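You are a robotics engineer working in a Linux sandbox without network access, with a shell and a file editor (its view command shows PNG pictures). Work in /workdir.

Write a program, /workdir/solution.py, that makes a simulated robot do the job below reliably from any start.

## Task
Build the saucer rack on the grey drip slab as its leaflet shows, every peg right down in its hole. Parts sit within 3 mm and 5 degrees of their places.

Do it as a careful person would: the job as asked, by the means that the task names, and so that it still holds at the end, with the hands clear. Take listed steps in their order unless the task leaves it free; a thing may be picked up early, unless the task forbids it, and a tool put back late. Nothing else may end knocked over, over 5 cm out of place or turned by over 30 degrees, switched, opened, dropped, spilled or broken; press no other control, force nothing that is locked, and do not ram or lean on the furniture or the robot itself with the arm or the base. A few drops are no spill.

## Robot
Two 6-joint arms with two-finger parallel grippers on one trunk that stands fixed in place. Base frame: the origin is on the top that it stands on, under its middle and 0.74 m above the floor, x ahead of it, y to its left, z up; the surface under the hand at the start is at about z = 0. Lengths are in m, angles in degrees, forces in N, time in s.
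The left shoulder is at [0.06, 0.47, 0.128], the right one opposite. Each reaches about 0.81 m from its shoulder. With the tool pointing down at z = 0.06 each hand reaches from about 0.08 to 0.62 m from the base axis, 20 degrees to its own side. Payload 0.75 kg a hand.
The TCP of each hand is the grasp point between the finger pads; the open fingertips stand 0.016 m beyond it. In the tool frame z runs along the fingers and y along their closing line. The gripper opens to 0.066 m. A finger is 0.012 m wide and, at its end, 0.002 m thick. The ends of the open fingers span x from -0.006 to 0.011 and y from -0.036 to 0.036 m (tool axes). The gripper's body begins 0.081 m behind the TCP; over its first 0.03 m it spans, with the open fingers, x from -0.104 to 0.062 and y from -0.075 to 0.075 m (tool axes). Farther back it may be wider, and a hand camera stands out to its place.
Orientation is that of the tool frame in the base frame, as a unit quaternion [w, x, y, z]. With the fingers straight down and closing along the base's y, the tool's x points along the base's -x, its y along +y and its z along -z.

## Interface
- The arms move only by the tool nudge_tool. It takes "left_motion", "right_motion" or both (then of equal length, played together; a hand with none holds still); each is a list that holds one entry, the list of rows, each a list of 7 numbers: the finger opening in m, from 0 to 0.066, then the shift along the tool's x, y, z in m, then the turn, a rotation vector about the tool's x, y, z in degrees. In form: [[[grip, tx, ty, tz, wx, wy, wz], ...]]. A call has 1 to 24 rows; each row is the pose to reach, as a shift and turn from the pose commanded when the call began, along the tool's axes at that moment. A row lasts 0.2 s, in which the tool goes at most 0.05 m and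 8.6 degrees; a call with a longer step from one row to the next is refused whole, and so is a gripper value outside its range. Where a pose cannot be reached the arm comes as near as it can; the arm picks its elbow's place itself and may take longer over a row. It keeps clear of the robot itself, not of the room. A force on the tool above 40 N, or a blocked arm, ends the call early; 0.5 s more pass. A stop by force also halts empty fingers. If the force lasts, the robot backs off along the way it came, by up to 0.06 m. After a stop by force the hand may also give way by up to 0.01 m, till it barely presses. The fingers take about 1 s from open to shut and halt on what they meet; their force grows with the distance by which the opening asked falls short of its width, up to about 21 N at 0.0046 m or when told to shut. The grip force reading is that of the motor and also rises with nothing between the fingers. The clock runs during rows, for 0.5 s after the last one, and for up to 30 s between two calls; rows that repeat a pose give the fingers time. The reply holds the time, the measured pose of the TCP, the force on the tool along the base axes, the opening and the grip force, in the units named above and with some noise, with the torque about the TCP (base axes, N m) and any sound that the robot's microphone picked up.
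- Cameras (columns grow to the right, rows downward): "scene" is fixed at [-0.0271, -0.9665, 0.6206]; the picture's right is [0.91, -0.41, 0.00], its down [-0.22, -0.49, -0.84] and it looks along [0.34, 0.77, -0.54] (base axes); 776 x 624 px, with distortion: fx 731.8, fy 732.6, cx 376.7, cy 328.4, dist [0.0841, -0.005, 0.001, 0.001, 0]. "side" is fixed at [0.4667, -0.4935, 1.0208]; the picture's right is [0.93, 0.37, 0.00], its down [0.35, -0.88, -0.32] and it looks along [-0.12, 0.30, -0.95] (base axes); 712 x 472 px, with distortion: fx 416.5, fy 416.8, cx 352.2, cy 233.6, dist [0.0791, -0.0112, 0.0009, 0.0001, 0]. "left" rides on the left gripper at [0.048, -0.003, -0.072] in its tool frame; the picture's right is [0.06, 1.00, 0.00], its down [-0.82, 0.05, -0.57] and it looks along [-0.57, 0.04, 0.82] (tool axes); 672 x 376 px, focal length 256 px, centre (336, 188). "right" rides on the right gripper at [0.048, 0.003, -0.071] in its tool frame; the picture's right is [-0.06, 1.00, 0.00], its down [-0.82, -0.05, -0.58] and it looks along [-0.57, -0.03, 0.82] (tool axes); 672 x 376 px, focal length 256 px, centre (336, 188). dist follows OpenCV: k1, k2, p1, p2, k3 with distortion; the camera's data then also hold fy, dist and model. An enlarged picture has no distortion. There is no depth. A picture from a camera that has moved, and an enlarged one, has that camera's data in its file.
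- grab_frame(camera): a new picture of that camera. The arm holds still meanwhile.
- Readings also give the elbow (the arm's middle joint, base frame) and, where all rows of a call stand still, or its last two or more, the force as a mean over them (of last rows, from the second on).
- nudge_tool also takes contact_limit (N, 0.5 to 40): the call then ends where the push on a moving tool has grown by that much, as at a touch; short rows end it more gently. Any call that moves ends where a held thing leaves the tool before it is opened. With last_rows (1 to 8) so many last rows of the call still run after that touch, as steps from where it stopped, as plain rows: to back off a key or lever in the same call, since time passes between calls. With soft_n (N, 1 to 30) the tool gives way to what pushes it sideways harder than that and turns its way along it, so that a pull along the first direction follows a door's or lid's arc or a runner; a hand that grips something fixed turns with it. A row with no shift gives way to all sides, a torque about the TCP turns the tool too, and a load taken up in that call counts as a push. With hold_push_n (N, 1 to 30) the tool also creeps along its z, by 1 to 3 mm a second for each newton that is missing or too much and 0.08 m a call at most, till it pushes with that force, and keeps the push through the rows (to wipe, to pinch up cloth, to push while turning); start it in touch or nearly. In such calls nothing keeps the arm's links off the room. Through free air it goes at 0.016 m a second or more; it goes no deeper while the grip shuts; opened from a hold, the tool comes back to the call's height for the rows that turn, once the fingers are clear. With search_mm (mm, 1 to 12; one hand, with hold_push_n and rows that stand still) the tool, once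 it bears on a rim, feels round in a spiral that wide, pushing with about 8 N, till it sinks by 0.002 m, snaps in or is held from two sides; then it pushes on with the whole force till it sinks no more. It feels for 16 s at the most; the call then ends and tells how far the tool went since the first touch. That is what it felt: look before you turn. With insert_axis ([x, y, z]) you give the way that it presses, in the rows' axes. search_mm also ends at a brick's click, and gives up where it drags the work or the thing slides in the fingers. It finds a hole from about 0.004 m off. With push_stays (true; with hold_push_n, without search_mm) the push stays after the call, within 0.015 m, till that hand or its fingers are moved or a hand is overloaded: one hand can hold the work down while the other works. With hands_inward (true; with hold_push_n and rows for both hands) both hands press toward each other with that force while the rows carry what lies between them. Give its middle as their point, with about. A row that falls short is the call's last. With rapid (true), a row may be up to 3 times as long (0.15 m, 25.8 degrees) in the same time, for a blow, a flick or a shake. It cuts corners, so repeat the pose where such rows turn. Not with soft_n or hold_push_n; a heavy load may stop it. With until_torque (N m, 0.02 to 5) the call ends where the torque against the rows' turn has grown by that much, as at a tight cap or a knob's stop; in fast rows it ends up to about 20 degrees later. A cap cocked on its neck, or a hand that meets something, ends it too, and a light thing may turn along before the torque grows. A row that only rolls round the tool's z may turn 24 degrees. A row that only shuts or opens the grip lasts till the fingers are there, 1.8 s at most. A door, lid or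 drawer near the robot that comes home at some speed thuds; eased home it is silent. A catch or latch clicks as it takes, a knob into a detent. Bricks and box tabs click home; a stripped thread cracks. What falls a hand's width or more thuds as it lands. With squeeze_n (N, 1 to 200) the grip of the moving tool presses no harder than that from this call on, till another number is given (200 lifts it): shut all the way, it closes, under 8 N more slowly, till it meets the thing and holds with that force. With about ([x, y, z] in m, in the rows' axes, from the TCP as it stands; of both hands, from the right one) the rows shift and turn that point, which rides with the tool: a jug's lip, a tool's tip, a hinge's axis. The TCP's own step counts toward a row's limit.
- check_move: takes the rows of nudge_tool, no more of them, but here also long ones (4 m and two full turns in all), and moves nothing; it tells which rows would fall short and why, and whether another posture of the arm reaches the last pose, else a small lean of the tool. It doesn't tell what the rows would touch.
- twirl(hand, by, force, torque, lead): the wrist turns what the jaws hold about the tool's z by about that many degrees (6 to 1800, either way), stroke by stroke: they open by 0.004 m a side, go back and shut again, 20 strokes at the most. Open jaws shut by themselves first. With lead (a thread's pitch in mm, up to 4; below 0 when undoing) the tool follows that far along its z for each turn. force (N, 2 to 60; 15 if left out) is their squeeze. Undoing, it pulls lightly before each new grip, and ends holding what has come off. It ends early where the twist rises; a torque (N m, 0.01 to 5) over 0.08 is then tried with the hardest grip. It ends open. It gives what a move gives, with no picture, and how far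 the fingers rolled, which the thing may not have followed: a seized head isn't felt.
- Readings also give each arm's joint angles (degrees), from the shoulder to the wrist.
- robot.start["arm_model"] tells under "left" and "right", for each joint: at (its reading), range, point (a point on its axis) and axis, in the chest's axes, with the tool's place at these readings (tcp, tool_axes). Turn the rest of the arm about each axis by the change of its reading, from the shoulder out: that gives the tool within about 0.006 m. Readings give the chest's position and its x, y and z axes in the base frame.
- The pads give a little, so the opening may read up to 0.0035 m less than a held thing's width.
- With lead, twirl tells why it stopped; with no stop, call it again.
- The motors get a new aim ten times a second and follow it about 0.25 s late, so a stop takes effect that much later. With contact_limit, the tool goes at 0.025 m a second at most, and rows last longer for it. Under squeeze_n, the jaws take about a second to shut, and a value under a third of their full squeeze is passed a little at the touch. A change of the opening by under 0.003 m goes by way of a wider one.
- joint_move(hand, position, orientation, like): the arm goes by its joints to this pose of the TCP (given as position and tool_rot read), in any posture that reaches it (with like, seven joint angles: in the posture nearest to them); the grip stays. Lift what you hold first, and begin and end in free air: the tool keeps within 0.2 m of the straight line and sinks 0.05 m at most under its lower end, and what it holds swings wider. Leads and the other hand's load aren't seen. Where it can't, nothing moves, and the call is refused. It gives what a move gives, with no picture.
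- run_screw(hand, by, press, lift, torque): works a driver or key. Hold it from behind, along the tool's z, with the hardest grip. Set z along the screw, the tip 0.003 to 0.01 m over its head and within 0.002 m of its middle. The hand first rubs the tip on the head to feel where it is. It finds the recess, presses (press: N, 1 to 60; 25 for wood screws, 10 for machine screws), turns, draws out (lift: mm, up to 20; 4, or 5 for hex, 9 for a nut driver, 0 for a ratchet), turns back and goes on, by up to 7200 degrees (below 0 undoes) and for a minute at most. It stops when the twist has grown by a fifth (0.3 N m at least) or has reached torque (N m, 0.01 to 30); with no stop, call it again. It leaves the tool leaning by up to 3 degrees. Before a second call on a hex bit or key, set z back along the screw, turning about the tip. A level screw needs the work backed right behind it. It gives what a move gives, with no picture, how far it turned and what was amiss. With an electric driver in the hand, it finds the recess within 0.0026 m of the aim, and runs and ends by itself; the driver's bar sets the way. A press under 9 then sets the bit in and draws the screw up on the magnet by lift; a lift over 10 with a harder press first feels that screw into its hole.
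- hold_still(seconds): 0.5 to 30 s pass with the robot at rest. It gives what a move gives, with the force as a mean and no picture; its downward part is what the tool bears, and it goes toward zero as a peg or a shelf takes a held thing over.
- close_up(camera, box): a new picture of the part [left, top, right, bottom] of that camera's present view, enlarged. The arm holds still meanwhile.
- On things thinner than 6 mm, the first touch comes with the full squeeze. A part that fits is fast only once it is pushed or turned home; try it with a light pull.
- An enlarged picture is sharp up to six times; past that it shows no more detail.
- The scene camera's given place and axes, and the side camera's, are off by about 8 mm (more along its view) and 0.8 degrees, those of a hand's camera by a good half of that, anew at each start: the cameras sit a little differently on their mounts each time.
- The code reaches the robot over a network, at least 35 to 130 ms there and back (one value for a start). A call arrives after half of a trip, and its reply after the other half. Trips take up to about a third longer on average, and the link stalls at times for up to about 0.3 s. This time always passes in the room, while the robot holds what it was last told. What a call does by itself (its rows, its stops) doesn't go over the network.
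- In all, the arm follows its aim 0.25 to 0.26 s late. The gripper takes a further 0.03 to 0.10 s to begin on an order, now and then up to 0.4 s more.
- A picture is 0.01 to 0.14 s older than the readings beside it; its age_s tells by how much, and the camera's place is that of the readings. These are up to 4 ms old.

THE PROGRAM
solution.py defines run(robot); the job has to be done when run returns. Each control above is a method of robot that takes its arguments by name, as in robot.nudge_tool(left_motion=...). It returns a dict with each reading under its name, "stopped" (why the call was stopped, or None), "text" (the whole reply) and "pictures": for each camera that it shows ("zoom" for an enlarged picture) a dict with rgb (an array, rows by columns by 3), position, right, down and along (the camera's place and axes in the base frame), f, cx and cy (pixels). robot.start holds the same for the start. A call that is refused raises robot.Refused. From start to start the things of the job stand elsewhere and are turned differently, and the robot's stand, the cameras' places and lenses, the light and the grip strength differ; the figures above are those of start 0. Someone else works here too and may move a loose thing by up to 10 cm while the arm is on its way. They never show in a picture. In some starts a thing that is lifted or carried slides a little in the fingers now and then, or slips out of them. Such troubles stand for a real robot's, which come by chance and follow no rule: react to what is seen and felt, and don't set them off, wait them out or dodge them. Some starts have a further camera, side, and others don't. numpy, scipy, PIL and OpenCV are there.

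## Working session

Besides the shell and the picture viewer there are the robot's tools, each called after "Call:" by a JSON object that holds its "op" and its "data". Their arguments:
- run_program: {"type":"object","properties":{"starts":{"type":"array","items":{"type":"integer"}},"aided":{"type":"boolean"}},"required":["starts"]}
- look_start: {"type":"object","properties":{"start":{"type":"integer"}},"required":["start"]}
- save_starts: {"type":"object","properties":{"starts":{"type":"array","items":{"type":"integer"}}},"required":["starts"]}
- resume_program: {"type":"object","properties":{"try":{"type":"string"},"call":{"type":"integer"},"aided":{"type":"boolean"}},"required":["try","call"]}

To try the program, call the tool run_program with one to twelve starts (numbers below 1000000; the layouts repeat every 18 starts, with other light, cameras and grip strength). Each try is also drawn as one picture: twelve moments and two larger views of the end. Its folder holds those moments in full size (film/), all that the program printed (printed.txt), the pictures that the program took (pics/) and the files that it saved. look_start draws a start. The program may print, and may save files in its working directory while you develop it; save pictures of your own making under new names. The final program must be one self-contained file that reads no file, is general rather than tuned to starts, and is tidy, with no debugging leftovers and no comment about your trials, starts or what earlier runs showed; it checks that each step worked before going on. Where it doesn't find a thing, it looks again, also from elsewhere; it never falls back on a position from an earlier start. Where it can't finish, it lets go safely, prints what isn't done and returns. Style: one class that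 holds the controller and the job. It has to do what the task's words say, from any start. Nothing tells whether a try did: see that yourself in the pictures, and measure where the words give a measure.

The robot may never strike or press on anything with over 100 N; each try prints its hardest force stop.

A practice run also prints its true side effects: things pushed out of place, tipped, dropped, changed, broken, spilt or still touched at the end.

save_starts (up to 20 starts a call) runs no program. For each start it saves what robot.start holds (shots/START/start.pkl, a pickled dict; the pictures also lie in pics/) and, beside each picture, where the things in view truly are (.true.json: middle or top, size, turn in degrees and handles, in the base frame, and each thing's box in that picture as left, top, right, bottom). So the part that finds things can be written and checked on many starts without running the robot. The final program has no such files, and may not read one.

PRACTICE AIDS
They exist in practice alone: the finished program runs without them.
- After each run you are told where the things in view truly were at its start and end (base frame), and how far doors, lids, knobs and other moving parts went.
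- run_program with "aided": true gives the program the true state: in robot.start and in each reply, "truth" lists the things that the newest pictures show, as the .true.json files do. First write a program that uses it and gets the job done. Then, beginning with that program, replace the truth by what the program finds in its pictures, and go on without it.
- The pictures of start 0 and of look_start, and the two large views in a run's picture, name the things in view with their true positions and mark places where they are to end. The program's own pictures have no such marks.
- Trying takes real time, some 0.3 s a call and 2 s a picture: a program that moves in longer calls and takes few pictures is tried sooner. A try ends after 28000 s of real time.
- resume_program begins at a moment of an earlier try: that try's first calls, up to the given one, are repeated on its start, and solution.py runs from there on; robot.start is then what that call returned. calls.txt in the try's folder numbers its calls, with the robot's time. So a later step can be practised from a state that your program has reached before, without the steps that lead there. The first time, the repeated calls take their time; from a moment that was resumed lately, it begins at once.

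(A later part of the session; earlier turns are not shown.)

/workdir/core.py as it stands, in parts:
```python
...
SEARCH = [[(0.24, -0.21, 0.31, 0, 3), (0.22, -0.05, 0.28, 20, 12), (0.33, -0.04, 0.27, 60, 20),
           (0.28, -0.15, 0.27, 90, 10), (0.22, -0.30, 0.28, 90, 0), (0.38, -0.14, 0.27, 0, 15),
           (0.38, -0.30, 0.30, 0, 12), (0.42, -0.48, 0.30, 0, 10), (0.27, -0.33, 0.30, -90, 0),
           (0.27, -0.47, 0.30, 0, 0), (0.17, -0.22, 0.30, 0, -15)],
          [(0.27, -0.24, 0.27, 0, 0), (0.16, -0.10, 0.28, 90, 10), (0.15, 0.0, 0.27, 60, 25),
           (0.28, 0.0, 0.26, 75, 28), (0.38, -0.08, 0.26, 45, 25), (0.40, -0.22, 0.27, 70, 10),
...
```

```bash
cd /workdir; cat > dev/sum.sh <<'EOF'
for d in "$@"; do echo "== $d $(grep -o 'real [0-9]*' $d/trace.txt | tail -1)"; grep -nE "PRINT (Set|Giv|Not)|FORGET|JUMP|SEARCH|RELAY|READY|PUT_ASIDE|insert False|Traceback" $d/trace.txt | grep -v "^[12]:" | sed 's/  */ /g' | cut -c1-130 | head -${N:-14}; done
EOF
bash dev/sum.sh runs/011_start{54,55,57,58,60,62,66}; N=60 bash dev/sum.sh runs/011_start63
```

```text
== runs/011_start54 real 1181
313: 274.2 c185 insert False [0.0 0.0] feet [0.1 0.7 16.8]
445: 401.5 c283 slip gain 15.8 [-4.0 -0.0 -4.0 -0.0 -14.0 0.0] JUMP
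525: 477.5 c341 slip gain 5.6 [-4.0 -0.0 19.0 0.0 -14.0 0.0] JUMP
610: 566.2 c404 insert False [0.0 0.0] feet [1.8 0.8 10.6 0.8 0.9 11.2]
== runs/011_start55 real 1274
172: 164.7 c100 insert False [0.0 0.0] feet [0.9 0.9 16.7]
194: 182.7 c116 insert False [-0.4 -0.5] feet [0.5 0.7 16.2]
496: 474.1 c336 insert False [0.0 0.0] feet [4.2 1.8 18.3]
583: 561.0 c401 slip gain 5.5 [-6.0 -0.0 24.0 0.0 -14.0 0.0] JUMP
689: 683.5 c478 PRINT Setback: the right arm was stopped: stopped in row 15 (right hand): the held thing left the tool; the comman
692: 686.7 c480 FORGET cup#10 [288.9 -173.7 157.4]
694: 688.2 c481 SEARCH real 1154
== runs/011_start57 real 1277
259: 245.8 c162 insert False [0.0 0.0] feet [2.3 2.2 18.0]
440: 419.2 c295 insert False [0.0 0.0] feet [0.3 3.8 18.1]
617: 602.9 c426 insert False [0.0 0.0] feet [-1.3 0.7 10.4 0.4 0.5 11.3]
680: 679.0 c473 insert False [0.0 0.0] feet [4.8 2.4 2.9 3.8 2.5 9.7]
== runs/011_start58 real 1216
353: 332.4 c231 RELAY real 620
363: 337.7 c232 READY_LEFT real 626
547: 527.7 c370 slip gain 5.5 [0.0 -0.0 24.0 0.0 -14.0 0.0] JUMP
== runs/011_start60 real 1163
461: 430.9 c286 insert False [0.0 0.0] feet [0.9 0.9 17.1]
== runs/011_start62 real 1312
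217: 201.5 c133 insert False [0.0 0.0] feet [0.7 1.0 16.8]
317: 289.6 c204 insert False [0.0 0.0] feet [1.9 2.5 18.3]
540: 509.8 c370 slip gain 14.6 [0.0 -0.0 3.0 -0.0 12.0 0.0] JUMP
543: 509.8 c371 insert False [0.0 0.0] feet [-1.1 -2.0 17.2]
565: 528.8 c387 insert False [0.6 0.8] feet [0.7 0.9 17.1]
622: 584.3 c430 slip gain 33.8 [-0.0 -0.0 3.0 -0.0 14.0 0.0] JUMP
625: 584.3 c431 insert False [0.0 0.0] feet [0.0 -2.1 17.2]
629: 587.9 c433 slip gain 46.8 [0.0 -0.0 -3.0 -0.0 -14.0 0.0] JUMP
634: 591.5 c436 slip gain 6.5 [0.0 0.0 1.0 0.0 3.0 -0.0] JUMP
648: 603.0 c446 insert False [-0.0 0.8] feet [2.8 2.2 18.0]
771: 736.2 c535 insert False [0.0 0.0] feet [0.5 -0.3 5.4]
== runs/011_start66 real 1269
72: 62.5 c29 FORGET rail#9 [405.5 -243.5 -0.0]
74: 62.5 c29 PRINT Setback: the rail is not where it should be.
77: 68.2 c32 SEARCH real 92
393: 381.1 c256 RELAY real 655
403: 386.3 c257 READY_LEFT real 662
641: 633.3 c437 insert False [0.0 0.0] feet [0.4 2.2 17.8]
== runs/011_start63 real 2370
77: 72.2 c34 PRINT Setback: the right arm was stopped: stopped in row 8 (right hand): the held thing left the tool; the commanded 
80: 75.4 c36 FORGET rail#9 [369.0 -194.6 31.9]
82: 79.4 c38 SEARCH real 112
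418: 428.3 c277 insert False [0.0 0.0] feet [1.5 0.8 16.5]
599: 608.8 c411 slip gain 26.3 [2.0 -0.0 5.0 -0.0 13.0 0.0] JUMP
604: 612.8 c414 slip gain 27.4 [2.0 0.0 22.0 -0.0 2.0 0.0] JUMP
617: 626.7 c421 PRINT Setback: the right arm was stopped: out of reach.
626: 642.1 c428 PRINT Setback: the right arm was stopped: out of reach.
644: 669.7 c442 slip gain 52.9 [-4.0 -0.0 3.0 -0.0 -14.0 -0.0] JUMP
679: 711.1 c467 PRINT Setback: the bar cannot be made out in the fingers.
682: 717.1 c470 PUT_ASIDE real 1160
688: 720.4 c472 PRINT Setback: the bar cannot be made out in the fingers.
691: 726.4 c475 PUT_ASIDE real 1171
697: 731.6 c477 PRINT Setback: the bar cannot be made out in the fingers.
700: 737.6 c480 PUT_ASIDE real 1182
706: 742.5 c482 PRINT Setback: the bar cannot be made out in the fingers.
709: 748.6 c485 PUT_ASIDE real 1194
749: 796.5 c514 PRINT Setback: the bar cannot be made out in the fingers.
752: 802.5 c517 PUT_ASIDE real 1253
788: 844.6 c543 PRINT Setback: the right arm was stopped: stopped in row 10 (right hand): the held thing left the tool; the comman
791: 847.8 c545 FORGET bar#11 [358.0 -388.5 154.4]
793: 851.4 c547 SEARCH real 1299
843: 920.8 c581 PRINT Setback: the bar cannot be made out in the fingers.
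846: 926.8 c584 PUT_ASIDE real 1366
882: 969.3 c609 PRINT Setback: the bar cannot be made out in the fingers.
885: 975.1 c612 PUT_ASIDE real 1413
925:1021.1 c640 PRINT Setback: the bar cannot be made out in the fingers.
928:1026.9 c643 PUT_ASIDE real 1460
964:1066.1 c667 PRINT Setback: the bar cannot be made out in the fingers.
967:1072.0 c670 PUT_ASIDE real 1501
1004:1113.1 c695 PRINT Setback: the bar cannot be made out in the fingers.
1007:1118.9 c698 PUT_ASIDE real 1545
1045:1161.5 c724 PRINT Setback: the bar cannot be made out in the fingers.
1048:1167.3 c727 PUT_ASIDE real 1587
1087:1211.1 c754 PRINT Setback: the bar cannot be made out in the fingers.
1090:1216.9 c757 PUT_ASIDE real 1634
1128:1259.5 c783 PRINT Setback: the bar cannot be made out in the fingers.
1131:1265.4 c786 PUT_ASIDE real 1681
1167:1304.7 c810 PRINT Setback: the bar cannot be made out in the fingers.
1170:1310.5 c813 PUT_ASIDE real 1728
1207:1351.2 c838 PRINT Setback: the bar cannot be made out in the fingers.
1210:1356.8 c841 PUT_ASIDE real 1773
1248:1399.4 c867 PRINT Setback: the bar cannot be made out in the fingers.
1251:1405.1 c870 PUT_ASIDE real 1818
1287:1444.5 c894 PRINT Setback: the bar cannot be made out in the fingers.
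1290:1450.2 c897 PUT_ASIDE real 1866
1330:1496.0 c925 PRINT Setback: the bar cannot be made out in the fingers.
1333:1501.8 c928 PUT_ASIDE real 1914
1371:1544.3 c954 PRINT Setback: the bar cannot be made out in the fingers.
1374:1550.1 c957 PUT_ASIDE real 1963
1416:1599.8 c987 PRINT Setback: the bar cannot be made out in the fingers.
1419:1605.5 c990 PUT_ASIDE real 2010
1459:1651.2 c1018 PRINT Setback: the bar cannot be made out in the fingers.
1462:1657.0 c1021 PUT_ASIDE real 2054
1503:1704.4 c1050 PRINT Setback: the bar cannot be made out in the fingers.
1506:1710.2 c1053 PUT_ASIDE real 2101
1543:1750.9 c1078 PRINT Setback: the bar cannot be made out in the fingers.
1546:1756.6 c1081 PUT_ASIDE real 2141
1588:1805.5 c1111 PRINT Setback: the bar cannot be made out in the fingers.
1591:1811.3 c1114 PUT_ASIDE real 2185
```

```bash
cd /workdir && ls src dev runs && wc -l src/*.py
```

```text
dev:
ana1.py
ana2.py
ana3.py
ana4.py
ana5.py
conv1.py
conv2.py
core010.py
core011.py
cover.py
crop1.py
det1.py
det2.py
det3.py
e1.py
ed.py
full.py
held1.py
held2.py
held3.py
insp1.py
mont.py
off.py
plan1.py
plan2.py
rec.py
replay.py
slip1.py
sum.sh
t1.py
t2.py
tr1.py

runs:
002_start0
003_start0
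004_start0
005_start11
005_start15
006_start5
006_start7
007_start2
008_start2
009_start20
009_start33
010_start38
010_start41
010_start46
010_start51
011_start54
011_start55
011_start57
011_start58
011_start60
011_start62
011_start63
011_start66

src:
a_base.py
b_class.py
c_see.py
d_find.py
e_plan.py
f_job.py
  730 src/a_base.py
  209 src/b_class.py
  157 src/c_see.py
  216 src/d_find.py
  160 src/e_plan.py
  254 src/f_job.py
 1726 total
```

```bash
cd /workdir && cat src/f_job.py
```

```text
    # ------------------------------------------------------------ picking and placing

    def settle(self, arm, goal, tolerance, points=((0, 0, 0),)):
        """Goes to a pose and corrects until some points on the tool are sideways within a tolerance."""
        for speed in (0.3, 0.1, 0.1, 0.1):
            self.go_straight(arm, goal, speed)
            miss = apply(self.where(arm), points) - apply(goal, points)
            if np.linalg.norm(miss[:, :2], axis=1).max() < tolerance and np.abs(miss[:, 2]).max() < 1.5 * MM:
                break

    def confirm(self, arm, part):
        """Looks at a part, and forgets it if it is not where it should be."""
        view = self.look(arm)
        for thing in (part.parent, part):
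            if thing and thing.kind in COUNTS and self.agreement([view], thing) < 0.35:
                self.forget(thing)
                raise RuntimeError(f"the {thing.kind} is not where it should be")

    def pick(self, arm, part, twin, hold):
        """Grips a part and lifts it clear."""
        def above(height):
            place = self.where(part) @ twin
            return shifted(above_floor(place @ hold, place, part.kind), height * UP)

        top = apply(self.where(part), block(*bounds(part.kind)))[:, 2].max()
        hover = max(top - apply(above(0), PAD)[2] + 0.03, 0.045)
        for other in self.parts:
            self.loosen(other, DRIFT * (other.kind in COUNTS))
        if arm.grip != opening(part.kind):
            self.set_grip(arm, opening(part.kind))
        self.travel(arm, above(hover))
        self.confirm(arm, part)
        self.go_straight(arm, above(hover - 0.015), 0.3)
        self.confirm(arm, part)
        self.settle(arm, above(0), 1.2 * MM)
        self.set_grip(arm, 0.0)
        if not self.holds_it(arm, part):
            self.forget(part)
            raise RuntimeError(f"the fingers have missed the {part.kind}")
        offset = to_step(pose(-PAD) @ inverse(self.where(arm)) @ self.where(part) @ twin @ hold @ pose(PAD))
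        local = pose(PAD) @ from_step(offset * (1, 0, 1, 0, 1, 0)) @ pose(-PAD) @ inverse(hold)
        self.attach(part, arm, local, GRIPPED, pose(PAD))
        arm.held = part
        self.go_straight(arm, shifted(self.where(arm), 0.035 * UP), 0.25)
        self.check_load(arm)

    def mates(self, seat, twin):
        """Where the feet of a part belong, as the parts that are to carry it stand now."""
        feet = apply(self.place_of(seat) @ twin, feet_of(seat.kind))
        for part in self.parts:
            for socket in apply(self.where(part), np.reshape(SOCKETS.get(part.kind, []), (-1, 3))):
                feet[np.linalg.norm(feet - socket, axis=1) < 4 * MM, :2] = socket[:2]
        return feet

    def misses(self, part, seat, twin):
        """How far each foot of a part is from where it belongs."""
        return apply(self.where(part), feet_of(part.kind)) - self.mates(seat, twin)

    def poised(self, seat, twin, heights, share=0.5):
        """The pose of a part whose feet are at these heights above their mates.

        The point that lies a share of the way from its first foot to its last is centred.
        """
        rotation = (self.place_of(seat) @ twin)[:3, :3]
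        targets = self.mates(seat, twin) + np.reshape(heights, (-1, 1)) * UP
        way = targets[-1] - targets[0]
        rotation = turn(np.cross(rotation[:, 0], way) / max(np.linalg.norm(way), MM)) @ rotation
        origins = targets - feet_of(seat.kind) @ rotation.T
        return pose((1 - share) * origins[0] + share * origins[-1], rotation)

    def insert(self, arm, seat, twin, offset):
        """One attempt to bring the held part down onto its seat. Returns whether it got there."""
        part = arm.held

        def tool(heights, share=0.5):
            place = self.poised(seat, twin, seat.depth + np.multiply(heights, MM), share)
            return shifted(place, offset) @ inverse(part.local)

        def heights_left():
            self.check_load(arm)
            return self.misses(part, seat, twin)[:, 2]

        aside = tool(0)[:3, :2] @ HANDLING[part.kind].aside * (MM, MM, 0)
        self.travel(arm, shifted(tool(35), aside * (seat.parent is self.slab)))
        self.check_load(arm)
        self.go_straight(arm, tool(16), 0.3)
        self.check_load(arm)
        for share, before, after in BAR_ENTRY if part.kind == "bar" else LEVEL_ENTRY:
            self.settle(arm, tool(before, share), 0.6 * MM, apply(part.local, feet_of(part.kind)))
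            if seat.depth:
                self.go_straight(arm, tool(after, share), 0.1, free=False)
        if seat.depth and heights_left().mean() > seat.depth - 2.5 * MM:
            return False
        self.go_straight(arm, tool(-seat.depth / MM - 3), 0.2, free=False)
        return heights_left().max() < max(3 * MM, seat.depth / 3)

    def place(self, arm, seat):
        """Sets the held part down on a seat, presses it home, centres it in its play and lets go."""
        part, goal, stray = arm.held, self.place_of(seat), 0
        for x, y in OFFSETS:
            place = self.best_turn(arm, part.kind, [goal @ twin for twin in twins(part.kind)],
                                   inverse(part.local), self.room(part), seat.facing)[1]
            if place is None:
                raise RuntimeError(f"there is no room to set the {part.kind} down")
            twin, offset = inverse(goal) @ place, np.array([x, y, 0]) * MM - stray / 2
            if self.insert(arm, seat, twin, offset):
                break
            stray = np.clip(self.misses(part, seat, twin).mean(0) - offset, -1.5 * MM, 1.5 * MM) * (1, 1, 0)
            print(f"The {part.kind} has not gone in; trying again.")
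            self.go_straight(arm, shifted(self.where(arm), (seat.depth + 0.02) * UP), 0.25)
            self.check_load(arm)
        else:
            raise RuntimeError(f"the {part.kind} does not go into its place")
        self.go_straight(arm, self.place_of(seat) @ twin @ inverse(part.local), 0.1, free=False)
        self.set_grip(arm, opening(part.kind))
        local = inverse(self.where(seat.parent)) @ self.poised(seat, twin, 0)
        self.attach(part, seat.parent, local, SEATED if seat.depth else spread(1.5, 1.5))
        arm.held = None
        self.go_straight(arm, shifted(self.where(arm), 0.045 * UP), 0.4)
        self.confirm(arm, part)

    def put_aside(self, arm):
        """Puts the held part down on the first resting place that its grip allows."""
        part, room = arm.held, self.room(arm.held)
        for seat in self.resting_places(arm, part):
            places = [self.place_of(seat) @ twin for twin in twins(part.kind)]
            if self.best_turn(arm, part.kind, places, inverse(part.local), room)[1] is not None:
                return self.place(arm, seat)
        raise RuntimeError(f"there is nowhere to put the {part.kind} down")

    def recover(self, arm):
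        """After a setback: notes a part that has left the fingers, frees the hand and lifts it."""
        self.take_reading(arm, self.call("hold_still", seconds=1.0))
        if arm.held and not self.holds_it(arm, arm.held):
            self.forget(arm.held)
            arm.held = None
        else:
            self.avoided.append(self.where(arm))
        if not (arm.held or arm.grip):
            self.set_grip(arm, min(arm.gap + 0.012, OPEN))
        way_up = self.column(arm, self.where(arm), min(self.where(arm)[2, 3] + 0.05, 0.2))
        if len(way_up) > 1:
            self.follow(arm, [way_up[1:]], 0.3)

    def park(self, arm):
        """Takes a hand back to its own side, unless it is there."""
        rest = pose((0.3, 0.85 * arm.shoulder[1], 0.27), pointing_down(0))
        if arm.joints[2] < LEAST_BEND + 10 * DEG and self.where(arm)[2, 3] > 0.19:
            self.unfold(arm, rest)
        elif abs(self.where(arm)[1, 3]) < 0.35 or self.where(arm)[2, 3] < 0.2:
            self.travel(arm, rest)

    # ------------------------------------------------------------ the job

    def sits_in(self, part, seat):
        """Whether a part is right down in a seat."""
        for twin in twins(seat.kind, with_flips=True) if part.kind == seat.kind else []:
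            offset = inverse(self.place_of(seat)) @ self.where(part) @ twin
            miss = apply(offset, feet_of(part.kind)) - feet_of(part.kind)
            if np.abs(miss[:, :2]).max() < 3 * MM and miss[:, 2].max() < 2 * MM and lean_of(offset) < 5 * DEG:
                return part.parent is None or part.parent is seat.parent
        return False

    def taken(self, seat):
        """Whether any part has its foot in a seat."""
        return any(np.linalg.norm((self.where(part) - self.place_of(seat))[:3, 3]) < 8 * MM
                   for part in self.parts if part.kind in HANDLING)

    def empty_seats(self):
        return [seat for seat in self.seats if not any(self.sits_in(part, seat) for part in self.parts)]

    def spares(self, kind):
        """The parts of a kind that sit in no seat of the rack and carry nothing."""
        feet = np.concatenate([np.zeros((0, 3))] + [apply(self.where(part), feet_of(part.kind))
                                                    for part in self.parts if part.kind in HANDLING])
        return [part for part in self.known(kind) if not any(self.sits_in(part, seat) for seat in self.seats)
                and all(np.linalg.norm(feet - apply(self.where(part), socket), axis=1).min() > 10 * MM
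                        for socket in SOCKETS.get(kind, []))]

    def fill(self, seat):
        """Takes the handiest part to a seat, or first to a place from where that is easier."""
        parts = self.spares(seat.kind)
        moves = [self.plan(self.right, part, self.where(part), seat) for part in parts]
        move = min(moves, key=lambda move: move.cost, default=Record(cost=np.inf))
        if move.cost > AWKWARD:
            relays = (self.relay(part, seat, move.cost - 1) for part in parts)
            move = next(filter(None, relays), move)
        if move.cost == np.inf:
            raise LookupError(f"no {seat.kind} is within reach")
        if move.arm is self.left:
            self.park(self.right)
            self.ready_left()
        self.pick(move.arm, move.part, move.twin, move.hold)
        self.place(move.arm, move.seat)

    def inspect(self):
        """Measures the heights in the finished rack anew. Those of the bars show the tall pegs' too."""
        self.set_grip(self.right, OPEN)
        x, y, _ = self.where(self.slab)[:3, 3]
        views = self.view_from(self.right, [(x + dx, y + dy, *rest) for dx, dy, *rest in INSPECTION])
        for part in self.parts:
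            if part.kind in HANDLING and part.kind != "tall peg":
                self.loosen(part, spread((0, 0, 1), (0.3, 0.3, 0)))
        self.review(views)

    def advance(self):
        """Takes the next step. Returns whether the rack is finished."""
        for arm in (self.left, self.right):
            if arm.held:
                self.put_aside(arm)
        self.park(self.left)
        empty = self.empty_seats()
        if self.missing() not in ([], self.unfound) or (empty and not self.spares(empty[0].kind)):
            self.search()
            empty = self.empty_seats()
        if empty:
            self.fill(empty[0])
            return False
        self.inspect()
        return not self.empty_seats()

    def let_go(self, arm):
        """Ends with a hand empty and clear of the rack."""
        with suppress(RuntimeError):
            if arm.held:
                self.put_aside(arm)
        with suppress(RuntimeError):
            if arm.held:
                self.set_grip(arm, opening(arm.held.kind))
                self.forget(arm.held)
                arm.held = None
            self.park(arm)

    def run(self):
        for _ in range(MOST_STEPS):
            try:
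                if self.advance():
                    break
            except LookupError as reason:
                print(f"Giving up: {reason}.")
                break
            except RuntimeError as setback:
                print(f"Setback: {setback}.")
                for arm in (self.left, self.right):
                    with suppress(RuntimeError):
                        self.recover(arm)
        for arm in (self.left, self.right):
            self.let_go(arm)
        left_out = [seat.kind for seat in self.empty_seats()] if self.seats else ["every part"]
        print("Not in place: " + ", ".join(left_out) + "." if left_out else "The rack is built.")


def run(robot):
    RackBuilder(robot).run()
```

```bash
cd /workdir && sed -n 1,400p src/a_base.py
```

```text
"""Builds the saucer rack: rails, short pegs, tall pegs, handle bars, teaspoon holder.

The hand camera's pictures are matched with edge models of the parts. One Kalman filter holds the
poses of all parts and the calibration of the arms, so every move is planned in the true frame.
Poses are 4 x 4 matrices, lengths are in metres and angles in radians.
"""
from contextlib import suppress
from functools import cache
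from itertools import combinations, islice
from operator import itemgetter
from types import SimpleNamespace as Record

import cv2
import numpy as np
from scipy import ndimage
from scipy.spatial import ConvexHull
from scipy.spatial.transform import Rotation

MM = 0.001
DEG = np.pi / 180
UP = np.array([0.0, 0.0, 1.0])

# Kinds of edge: outlines of wood, of the slab and of the peg holder, rims of holes, outlines of wood
# in the hand's shadow and of the fingers. BARE is the colour of the empty table.
WOOD, SLATE, TEAL, HOLE, SHADED, DARK, BARE = range(7)
# By how many pixels each kind of edge seems to lie outside its true place, and how sharp it is.
EDGE_BIAS = np.array([-0.2, -0.2, -0.45, -0.23, -0.1])
EDGE_WIDTH = np.array([0.5, 1.2, 0.8, 0.5, 0.5]) * MM
# What one picture cannot tell about a part: shift, turn and a common offset of its edges in pixels.
MODEL_ERROR = np.array([0.1 * MM] * 3 + [0.05 * DEG] * 3 + [0.25])

# The rack, in the slab's frame (x towards the ring). A part's origin is the middle of its underside.
SLAB_TOP = 12 * MM
RAIL_X, RAIL_Y = -36 * MM, 40 * MM
RING_X = 116 * MM
SHORT_HOLES = (-40 * MM, 0.0, 40 * MM)
TALL_HOLES = (-80 * MM, 80 * MM)
SHOULDER = 100 * MM
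HOLDER_HOLES = [(44 * MM * i, 22 * MM * j, 6 * MM) for i in range(-2, 3) for j in (-1, 1)]
# Where a part takes the foot or the hole of the next one.
SOCKETS = {"rail": [(x, 0, 0) for x in SHORT_HOLES + TALL_HOLES], "tall peg": [(0, 0, SHOULDER)]}
COUNTS = {"holder": 1, "rail": 2, "cup": 1, "bar": 2, "tall peg": 4, "short peg": 6}

# boxes: (low corner, high corner); rods: (x, y, foot, top, radius, chamfer below, chamfer above);
# holes: (x, z, radius); all in mm.
SHAPES = {
    "slab": Record(edge=SLATE, boxes=[((-157.75, -61.65, 2.3), (157.75, 61.65, 10.05))], rods=[], holes=[]),
    "pins": Record(edge=WOOD, boxes=[], holes=[],
                   rods=[(x, y, 12, 26, 4, 0, 1.1) for x in (-139, 67) for y in (-40, 40)]),
    "holder": Record(edge=TEAL, boxes=[((-106, -39.9, 0), (106, 39.9, 21.8))], rods=[], holes=[]),
    "rail": Record(edge=WOOD, boxes=[((-114, -11.05, 0), (114, 11.05, 17.85))], rods=[],
                   holes=[(x, 17.85, 5.45) for x in (-80, -40, 0, 40, 80)]
                   + [(x, 17.85, 4.65) for x in (-103, 103)]),
    "bar": Record(edge=WOOD, boxes=[((-53.9, -8.85, 0.2), (53.9, 8.85, 11.8))], rods=[],
                  holes=[(x, 12, 4) for x in (-40, 40)]),
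    "short peg": Record(edge=WOOD, boxes=[], holes=[], rods=[(0, 0, 0, 70, 5, 1.4, 1.4)]),
    "tall peg": Record(edge=WOOD, boxes=[], holes=[],
                       rods=[(0, 0, 0, 100, 5, 1.4, 0.5), (0, 0, 100, 112, 3.15, 0, 1.25)]),
    "cup": Record(edge=WOOD, boxes=[], holes=[], rods=[(0, 0, 0, 80, 27, 0.5, 1.0)]),
}

# The hand in the tool frame, in mm. For a finger, y counts outwards from its gripping face.
OPEN = 0.066
FINGER_EDGES = [((7.15, 2.83, 16), (12.0, 11.8, -6.5), (1, 1, 0)),
                ((7.15, -0.08, 16), (-2.4, -0.11, 16), (0, -1, 1)),
                ((-2.4, -0.11, 16), (-15.8, 3.63, -20.8), (-1, -1, 0))]
FINGER_HULLS = [
    [(7.2, 0, 16), (7.2, 2.9, 16), (-2.4, 0, 16), (-2.4, 2.9, 16), (16, 4, -25), (16, 19.2, -25),
     (-19.2, 4.5, -30), (-19.2, 21, -30)],
    [(16, 4, -25), (16, 22, -25), (22, 5, -33), (22, 24, -33), (27, 6, -42), (27, 26, -42),
     (25, 7, -55), (25, 26, -55), (-19.2, 4.5, -30), (-19.2, 22, -30), (-32, 7, -60), (-32, 26, -60)]]
HAND_BOXES = [((-34, -58, -82), (22, 58, -58)), ((-36, -76, -130), (22, 76, -76)),
              ((-108, -26, -165), (-30, 26, -80)), ((20, -13, -94), (66, 16, -62)),
              ((-38, -38, -235), (38, 38, -130))]
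PAD = np.array([2, 0, 11]) * MM
CAMERA_SPOT = np.array([48, 0, -71]) * MM

# How the parts are handled, in mm. width: between the fingers; depth: how far a part sinks onto its
# seat; feet: the holes or the foot that must meet it; points: where to hold it; core: a line inside
# it; aside: where the hand stops beside its seat to look, along the tool's x and y.
HANDLING = {
    "rail": Record(width=22, depth=14, feet=(-103, 103), aside=(0, 0), core=((-100, 0, 14), (100, 0, 14)),
                   points=[(x, 0, 9) for x in (0, 20, -20, 45, -45)]),
    "short peg": Record(width=10, depth=18, feet=(0,), aside=(-15, 0), core=((0, 0, 25), (0, 0, 60)),
                        points=[(0, 0, 56), (0, 0, 63), (0, 0, 46)]),
    "tall peg": Record(width=10, depth=18, feet=(0,), aside=(-15, 0), core=((0, 0, 78), (0, 0, 100)),
                       points=[(0, 0, 78), (0, 0, 92), (0, 0, 60)]),
    "bar": Record(width=18, depth=12, feet=(-40, 40), aside=(0, 55), core=((-30, 0, 6), (30, 0, 6)),
                  points=[(x, 0, 7.5) for x in (0, 15, -15)]),
    "cup": Record(width=54, depth=6, feet=(0,), aside=(0, 0), core=((0, 0, 30), (0, 0, 70)),
                  points=[(0, 0, 62), (0, 0, 50)]),
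}
PITCHES = np.array([0, 10, -10, 18, -18, 25, -25, 32, 38, -35, 45, -45, 55, -55, 65, 90]) * DEG
# How a part enters its seat: the point that is centred (0 is its first foot, 1 its last), and the
# heights of its feet in mm before and after that. A bar takes one tip first, since tips can give way.
LEVEL_ENTRY = [(0.5, 3, -6)]
BAR_ENTRY = [(0, (3, 10), (-4, 3)), (1, (-4, 3), -5)]
# Sideways offsets in mm for one attempt after the other to find a seat.
OFFSETS = [(0, 0), (0, 0), (0, 0), (-0.8, 0), (0.8, 0), (0, -0.8), (0, 0.8)]
# The cost of a grip above which a part is first moved to a better place.
AWKWARD = 6.0
MOST_STEPS = 45

# The elbow's angle below which an arm is too stretched to steer.
LEAST_BEND = 24 * DEG
# How far each joint trails its aim through friction, before it is learnt, and the play of the tool.
DEAD_BAND = np.array([0.27, 0.55, 0.45, 0.13, 0.08, 0.25]) * DEG
BASE_ERROR = np.array([3 * MM, 3 * MM, 2 * MM] + [0.6 * DEG] * 3)
JOINT_ERROR = np.array([1.5, 1.2, 1.2, 4, 4, 4]) * DEG
ARM_PLAY = np.array([0.4 * MM] * 3 + [0.12 * DEG] * 3)

# Standard deviations of a part's pose: found on the table, sitting in a seat, and added at each step.
ON_TABLE = np.array([5 * MM, 5 * MM, 0.05 * MM, 0.02 * DEG, 0.02 * DEG, 3 * DEG])
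SEATED = np.array([0.6 * MM, 0.6 * MM, 0.15 * MM, 0.1 * DEG, 0.1 * DEG, 0.4 * DEG])
DRIFT = np.array([0.15 * MM, 0.15 * MM, 0.03 * MM, 0.02 * DEG, 0.02 * DEG, 0.05 * DEG])
# The same for a held part, in the tool's axes: just gripped, after a slip, and without one.
GRIPPED = np.array([0.7 * MM, 0.6 * MM, 0.7 * MM, 1.0 * DEG, 1.2 * DEG, 0.7 * DEG])
SLIPPED = np.array([1.2 * MM, 0.3 * MM, 1.5 * MM, 0.4 * DEG, 1.5 * DEG, 0.3 * DEG])
CREEP = np.array([0.15 * MM, 0.1 * MM, 0.4 * MM, 0.15 * DEG, 0.4 * DEG, 0.1 * DEG])

# Where a hand looks from: x, y, z, then yaw and pitch in degrees. The second round of the search
# looks from other sides and farther out.
SEARCH = [[(0.24, -0.21, 0.31, 0, 3), (0.22, -0.05, 0.28, 20, 12), (0.33, -0.04, 0.27, 60, 20),
           (0.28, -0.15, 0.27, 90, 10), (0.22, -0.30, 0.28, 90, 0), (0.38, -0.14, 0.27, 0, 15),
           (0.38, -0.30, 0.30, 0, 12), (0.42, -0.48, 0.30, 0, 10), (0.27, -0.33, 0.30, -90, 0),
           (0.27, -0.47, 0.30, 0, 0), (0.17, -0.22, 0.30, 0, -15)],
          [(0.27, -0.24, 0.27, 0, 0), (0.16, -0.10, 0.28, 90, 10), (0.15, 0.0, 0.27, 60, 25),
           (0.28, 0.0, 0.26, 75, 28), (0.38, -0.08, 0.26, 45, 25), (0.40, -0.22, 0.27, 70, 10),
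           (0.43, -0.36, 0.29, -30, 10), (0.36, -0.50, 0.29, -60, 10), (0.24, -0.55, 0.30, -60, 0),
           (0.22, -0.34, 0.27, -70, -5), (0.18, -0.26, 0.27, 110, 0), (0.33, -0.20, 0.25, -60, 0)]]
LEFT_VIEWS = [(0.24, 0.10, 0.27, -90, 12), (0.20, 0.06, 0.25, -45, 10), (0.36, 0.10, 0.25, -110, 10),
              (0.30, 0.10, 0.22, -20, 15)]
INSPECTION = [(-0.03, 0.0, 0.22, 0, 5), (0.0, 0.06, 0.22, -90, 5), (0.0, -0.06, 0.22, 90, 5)]

# The part of the table that is searched, as a grid of points.
CELL = 2 * MM
CELLS = np.moveaxis(np.mgrid[0:0.72:CELL, -0.7:0.3:CELL, 0:1], 0, -1)[:, :, 0]


# ---------------------------------------------------------------- poses

def turn(vector):
    """The rotation matrix of a rotation vector."""
    return cv2.Rodrigues(np.asarray(vector, float))[0]


def nearest_rotation(matrix):
    return Rotation.from_matrix(matrix).as_matrix()


def pose(position=(0, 0, 0), rotation=None):
    result = np.eye(4)
    result[:3, 3] = position
    if rotation is not None:
        result[:3, :3] = rotation
    return result


def flat(x, y, z=0.0, yaw=0.0):
    """An upright pose."""
    return pose((x, y, z), turn(yaw * UP))


def inverse(frame):
    return pose(-frame[:3, :3].T @ frame[:3, 3], frame[:3, :3].T)


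def apply(frame, points):
    return np.asarray(points) @ frame[:3, :3].T + frame[:3, 3]


def shifted(frame, shift):
    return pose(frame[:3, 3] + shift, frame[:3, :3])


def from_step(step):
    """The pose given by a shift and a rotation vector."""
    return pose(step[:3], turn(step[3:]))


def to_step(frame):
    return np.r_[frame[:3, 3], Rotation.from_matrix(frame[:3, :3]).as_rotvec()]


def adjoint(frame):
    """Turns a small step in a frame's own axes into a shift of the world's origin and a turn."""
    result = np.kron(np.eye(2), frame[:3, :3])
    result[:3, 3:] = np.cross(frame[:3, 3], frame[:3, :3].T).T
    return result


def between(start, end, share):
    return start @ from_step(share * to_step(inverse(start) @ end))


def apart(first, second):
    """The distance and the angle between two poses."""
    step = to_step(inverse(first) @ second)
    return np.linalg.norm(step[:3]), np.linalg.norm(step[3:])


def heading(frame):
    return np.arctan2(frame[1, 0], frame[0, 0])


def lean_of(frame):
    return np.arccos(np.clip(frame[2, 2], -1, 1))


def pointing_down(yaw, pitch=0.0, roll=0.0):
    """A tool orientation. The camera looks towards yaw; a positive pitch swings the fingers that way."""
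    return turn(yaw * UP) @ np.diag([-1.0, 1.0, -1.0]) @ turn([0, -pitch, 0]) @ turn([roll, 0, 0])


def spread(shift, angle):
    """Six standard deviations from shifts in mm and angles in degrees (each one value or three)."""
    return np.r_[np.broadcast_to(shift, 3) * MM, np.broadcast_to(angle, 3) * DEG]


# ---------------------------------------------------------------- kinematics

def forward(arm, joints):
    """The tool's pose relative to the shoulder, and the direction and a point of each joint axis."""
    links = (0 * UP, arm.upper, 0 * UP, arm.fore * UP, 0 * UP, arm.hand * UP)
    rotation, point, axes, points = np.eye(3), np.zeros(3), [], []
    for angle, axis, link in zip(joints, np.eye(3)[[2, 1, 1, 2, 1, 2]], links):
        axes.append(rotation @ axis)
        points.append(point)
        rotation = rotation @ turn(angle * axis)
        point = point + rotation @ link
    return pose(point, rotation), np.array(axes), np.array(points)


def backward(arm, tool):
    """The elbow-up joint angles for a tool pose relative to the shoulder; stretched if too far."""
    wrist = tool[:3, 3] - arm.hand * tool[:3, 2]
    upper, span = np.linalg.norm(arm.upper), np.linalg.norm(wrist)
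    cosine = (span ** 2 - upper ** 2 - arm.fore ** 2) / (2 * upper * arm.fore)
    bend, crank = np.arccos(np.clip(cosine, -1, 1)), np.arctan2(arm.upper[0], arm.upper[2])
    waist = np.arctan2(wrist[1], wrist[0])
    shoulder = (np.arctan2(np.hypot(wrist[0], wrist[1]), wrist[2]) - crank
                - np.arctan2(arm.fore * np.sin(bend), upper + arm.fore * np.cos(bend)))
    rest = (turn(waist * UP) @ turn([0, shoulder + bend + crank, 0])).T @ tool[:3, :3]
    return np.array([waist, shoulder, bend + crank, np.arctan2(rest[1, 2], rest[0, 2]),
                     np.arccos(np.clip(rest[2, 2], -1, 1)), np.arctan2(rest[2, 1], -rest[2, 0])])


def row_lengths(path, tool_of):
    """The length of each step of a joint path, as a share of the longest row that the robot takes."""
    tools = [tool_of(joints) for joints in path]
    return np.array([np.max(np.divide(apart(a, b), (0.048, 8.3 * DEG))) for a, b in zip(tools, tools[1:])])


def paced(path, tool_of, speed):
    """Joint positions along a path, one for each row, easing in and out. Speed 1 is nearly the top."""
    along = np.r_[0, np.cumsum(row_lengths(path, tool_of) + 1e-9)]
    rows = np.arange(int(along[-1] / (0.85 * speed)) + 3) + 1
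    steps = np.minimum(np.minimum(rows / 2, rows[::-1] / 3), 1)
    marks = np.cumsum(steps) / steps.sum() * along[-1]
    return np.transpose([np.interp(marks, along, column) for column in np.transpose(path)])


def within_row_limits(path, tool_of):
    """The path after its first point, with steps that are too long for a row split up."""
    return [point for a, b, length in zip(path, path[1:], row_lengths(path, tool_of))
            for point in np.linspace(a, b, int(length) + 2)[1:]]


# ---------------------------------------------------------------- shapes

@cache
def bounds(kind):
    """The low and the high corner of a box around a part."""
    shape = SHAPES[kind]
    corners = [corner for box in shape.boxes for corner in box]
    for x, y, foot, top, radius, _, _ in shape.rods:
        corners += [(x - radius, y - radius, foot), (x + radius, y + radius, top)]
    return np.min(corners, 0) * MM, np.max(corners, 0) * MM


def box_outline(eye, low, high, kind, step):
    """Samples (points, tangents, outward directions, kinds) on the outline of a box seen from eye."""
    corners, pieces = np.array([low, high]), []
    for along in range(3):
        b, c = (along + 1) % 3, (along + 2) % 3
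        count = max(2, int((high[along] - low[along]) / step))
        for i, j in ((0, 0), (0, 1), (1, 0), (1, 1)):
            out = np.zeros(3)
            out[b], out[c] = 2 * i - 1, 2 * j - 1
            if ((eye[b] - corners[i, b]) * out[b] > 0) == ((eye[c] - corners[j, c]) * out[c] > 0):
                continue
            points = np.zeros((count, 3))
            points[:, along] = np.linspace(low[along] + 3 * MM, high[along] - 3 * MM, count)
            points[:, b], points[:, c] = corners[i, b], corners[j, c]
            pieces.append((points, np.tile(np.eye(3)[along], (count, 1)), np.tile(out, (count, 1)),
                           np.full(count, kind)))
    return pieces


def circle(centre, radius, count, kind):
    angles = (np.arange(count) + 0.5) * 2 * np.pi / count
    out = np.c_[np.cos(angles), np.sin(angles), np.zeros(count)]
    return centre + radius * out, np.cross(UP, out), out, np.full(count, kind)


def rod_outline(eye, rod, step):
    """Samples on the outline of an upright wooden rod with chamfered ends."""
    x, y, foot, top, radius, below, above = rod
    towards, pieces = eye[:2] - (x, y), []
    distance = np.linalg.norm(towards)
    if distance > 1.05 * radius:
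        count = max(2, int((top - foot) / step))
        heights = foot + below + (np.arange(count) + 0.5) / count * (top - foot - below - above)
        for side in (-1, 1):
            angle = np.arctan2(towards[1], towards[0]) + side * np.arccos(radius / distance)
            out = np.array([np.cos(angle), np.sin(angle), 0.0])
            pieces.append((np.array([x, y, 0]) + radius * out + heights[:, None] * UP,
                           np.tile(UP, (count, 1)), np.tile(out, (count, 1)), np.full(count, WOOD)))
    count = max(16, int(4 * np.pi * radius / step))
    for height, chamfer, way in ((foot, below, -1), (top, above, 1)):
        rims = [(radius, height - way * chamfer, (1, 0), (1, way)),
                (radius - chamfer, height, (1, way), (0, way))]
        for size, z, face_a, face_b in rims:
            points, tangents, out, kinds = circle(np.array([x, y, z]), size, count, WOOD)
            sight = np.c_[((eye - points) * out).sum(1), (eye - points)[:, 2]]
            keep = (sight @ face_a > 0) != (sight @ face_b > 0)
            out = out * (face_a[0] + face_b[0]) + (face_a[1] + face_b[1]) * UP
            pieces.append((points[keep], tangents[keep], out[keep], kinds[keep]))
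    return pieces


def outline(kind, eye, step):
    """All edge samples of a part seen from eye, in the part's frame."""
    shape, pieces = SHAPES[kind], []
    for low, high in shape.boxes:
        pieces += box_outline(eye, np.array(low) * MM, np.array(high) * MM, shape.edge, 1.5 * step)
    for rod in shape.rods:
        pieces += rod_outline(eye, np.array(rod) * MM, step)
    for x, z, radius in shape.holes:
        if eye[2] > z * MM + 0.3 * np.hypot(eye[0] - x * MM, eye[1]):
            count = int(np.clip(8 * radius * MM / step, 8, 24))
            pieces.append(circle(np.array([x, 0, z]) * MM, radius * MM, count, HOLE))
    return [np.concatenate(column) for column in zip(*pieces)]


def entry(kind, eye, rays, shrink=0.3 * MM):
    """For each ray eye + t * ray, the t at which it enters the part, or infinity."""
    shape, first = SHAPES[kind], np.full(len(rays), np.inf)
    rays = np.where(np.abs(rays) < 1e-9, 1e-9, rays)
    for low, high in shape.boxes:
        a, b = (np.array(low) * MM + shrink - eye) / rays, (np.array(high) * MM - shrink - eye) / rays
        near, far = np.minimum(a, b).max(1), np.maximum(a, b).min(1)
        first = np.where((near < far) & (far > 0), np.minimum(first, near), first)
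    for rod in shape.rods:
        x, y, foot, top, radius, below, above = np.array(rod) * MM
        offset = eye[:2] - (x, y)
        a, b = (rays[:, :2] ** 2).sum(1), rays[:, :2] @ offset
        square = b * b - a * (offset @ offset - (radius - shrink) ** 2)
        root = np.sqrt(np.maximum(square, 0))
        low = (foot + (max(shrink, below) if below else 0) - eye[2]) / rays[:, 2]
        high = (top - max(shrink, above) - eye[2]) / rays[:, 2]
        near = np.maximum((-b - root) / a, np.minimum(low, high))
        far = np.minimum((-b + root) / a, np.maximum(low, high))
        first = np.where((square > 0) & (near < far) & (far > 0), np.minimum(first, near), first)
    return first


def finger_points(points, gap, side):
    return (np.array(points) * MM + [0, gap / 2, 0]) * [1, side, 1]


# ---------------------------------------------------------------- pictures

def table_white(rgb):
    """The colour of the white table top, taken from the bright quarter of a picture."""
    pixels = rgb.reshape(-1, 3)[::5].astype(float)
    brightness = pixels.sum(1)
    return np.median(pixels[brightness >= np.percentile(brightness, 75)], 0)


def camera_pose(picture):
    axes = np.array([picture["right"], picture["down"], picture["along"]]).T
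    return pose(picture["position"], nearest_rotation(axes))


def make_view(picture, white):
    """A picture as three channels: warmth (red less blue), greenness and brightness."""
    rgb = cv2.GaussianBlur(picture["rgb"].astype(np.float32), (0, 0), 0.7) / np.float32(white)
    channels = np.dstack([rgb[..., 0] - rgb[..., 2], rgb[..., 1] - rgb[..., 0], rgb.mean(2)])
    return Record(channels=channels, masks={}, focal=picture["f"], size=np.array(rgb.shape[1::-1]),
                  centre=np.array([picture["cx"], picture["cy"]]) - 0.5)


def colour_mask(view, colour):
    """Where a view shows wood, the slab's grey, the holder's teal or the bare table."""
    warm, green, light = np.moveaxis(view.channels, 2, 0)
    if colour == WOOD:
        return (warm > np.clip(light - 0.2, 0.06, 0.25) * light) & (green + 0.85 * warm > -0.01)
    if colour == SLATE:
        return (warm < -0.07 * light) & (warm > -0.35 * light) & (light > 0.27) & (green < 0.06)
```

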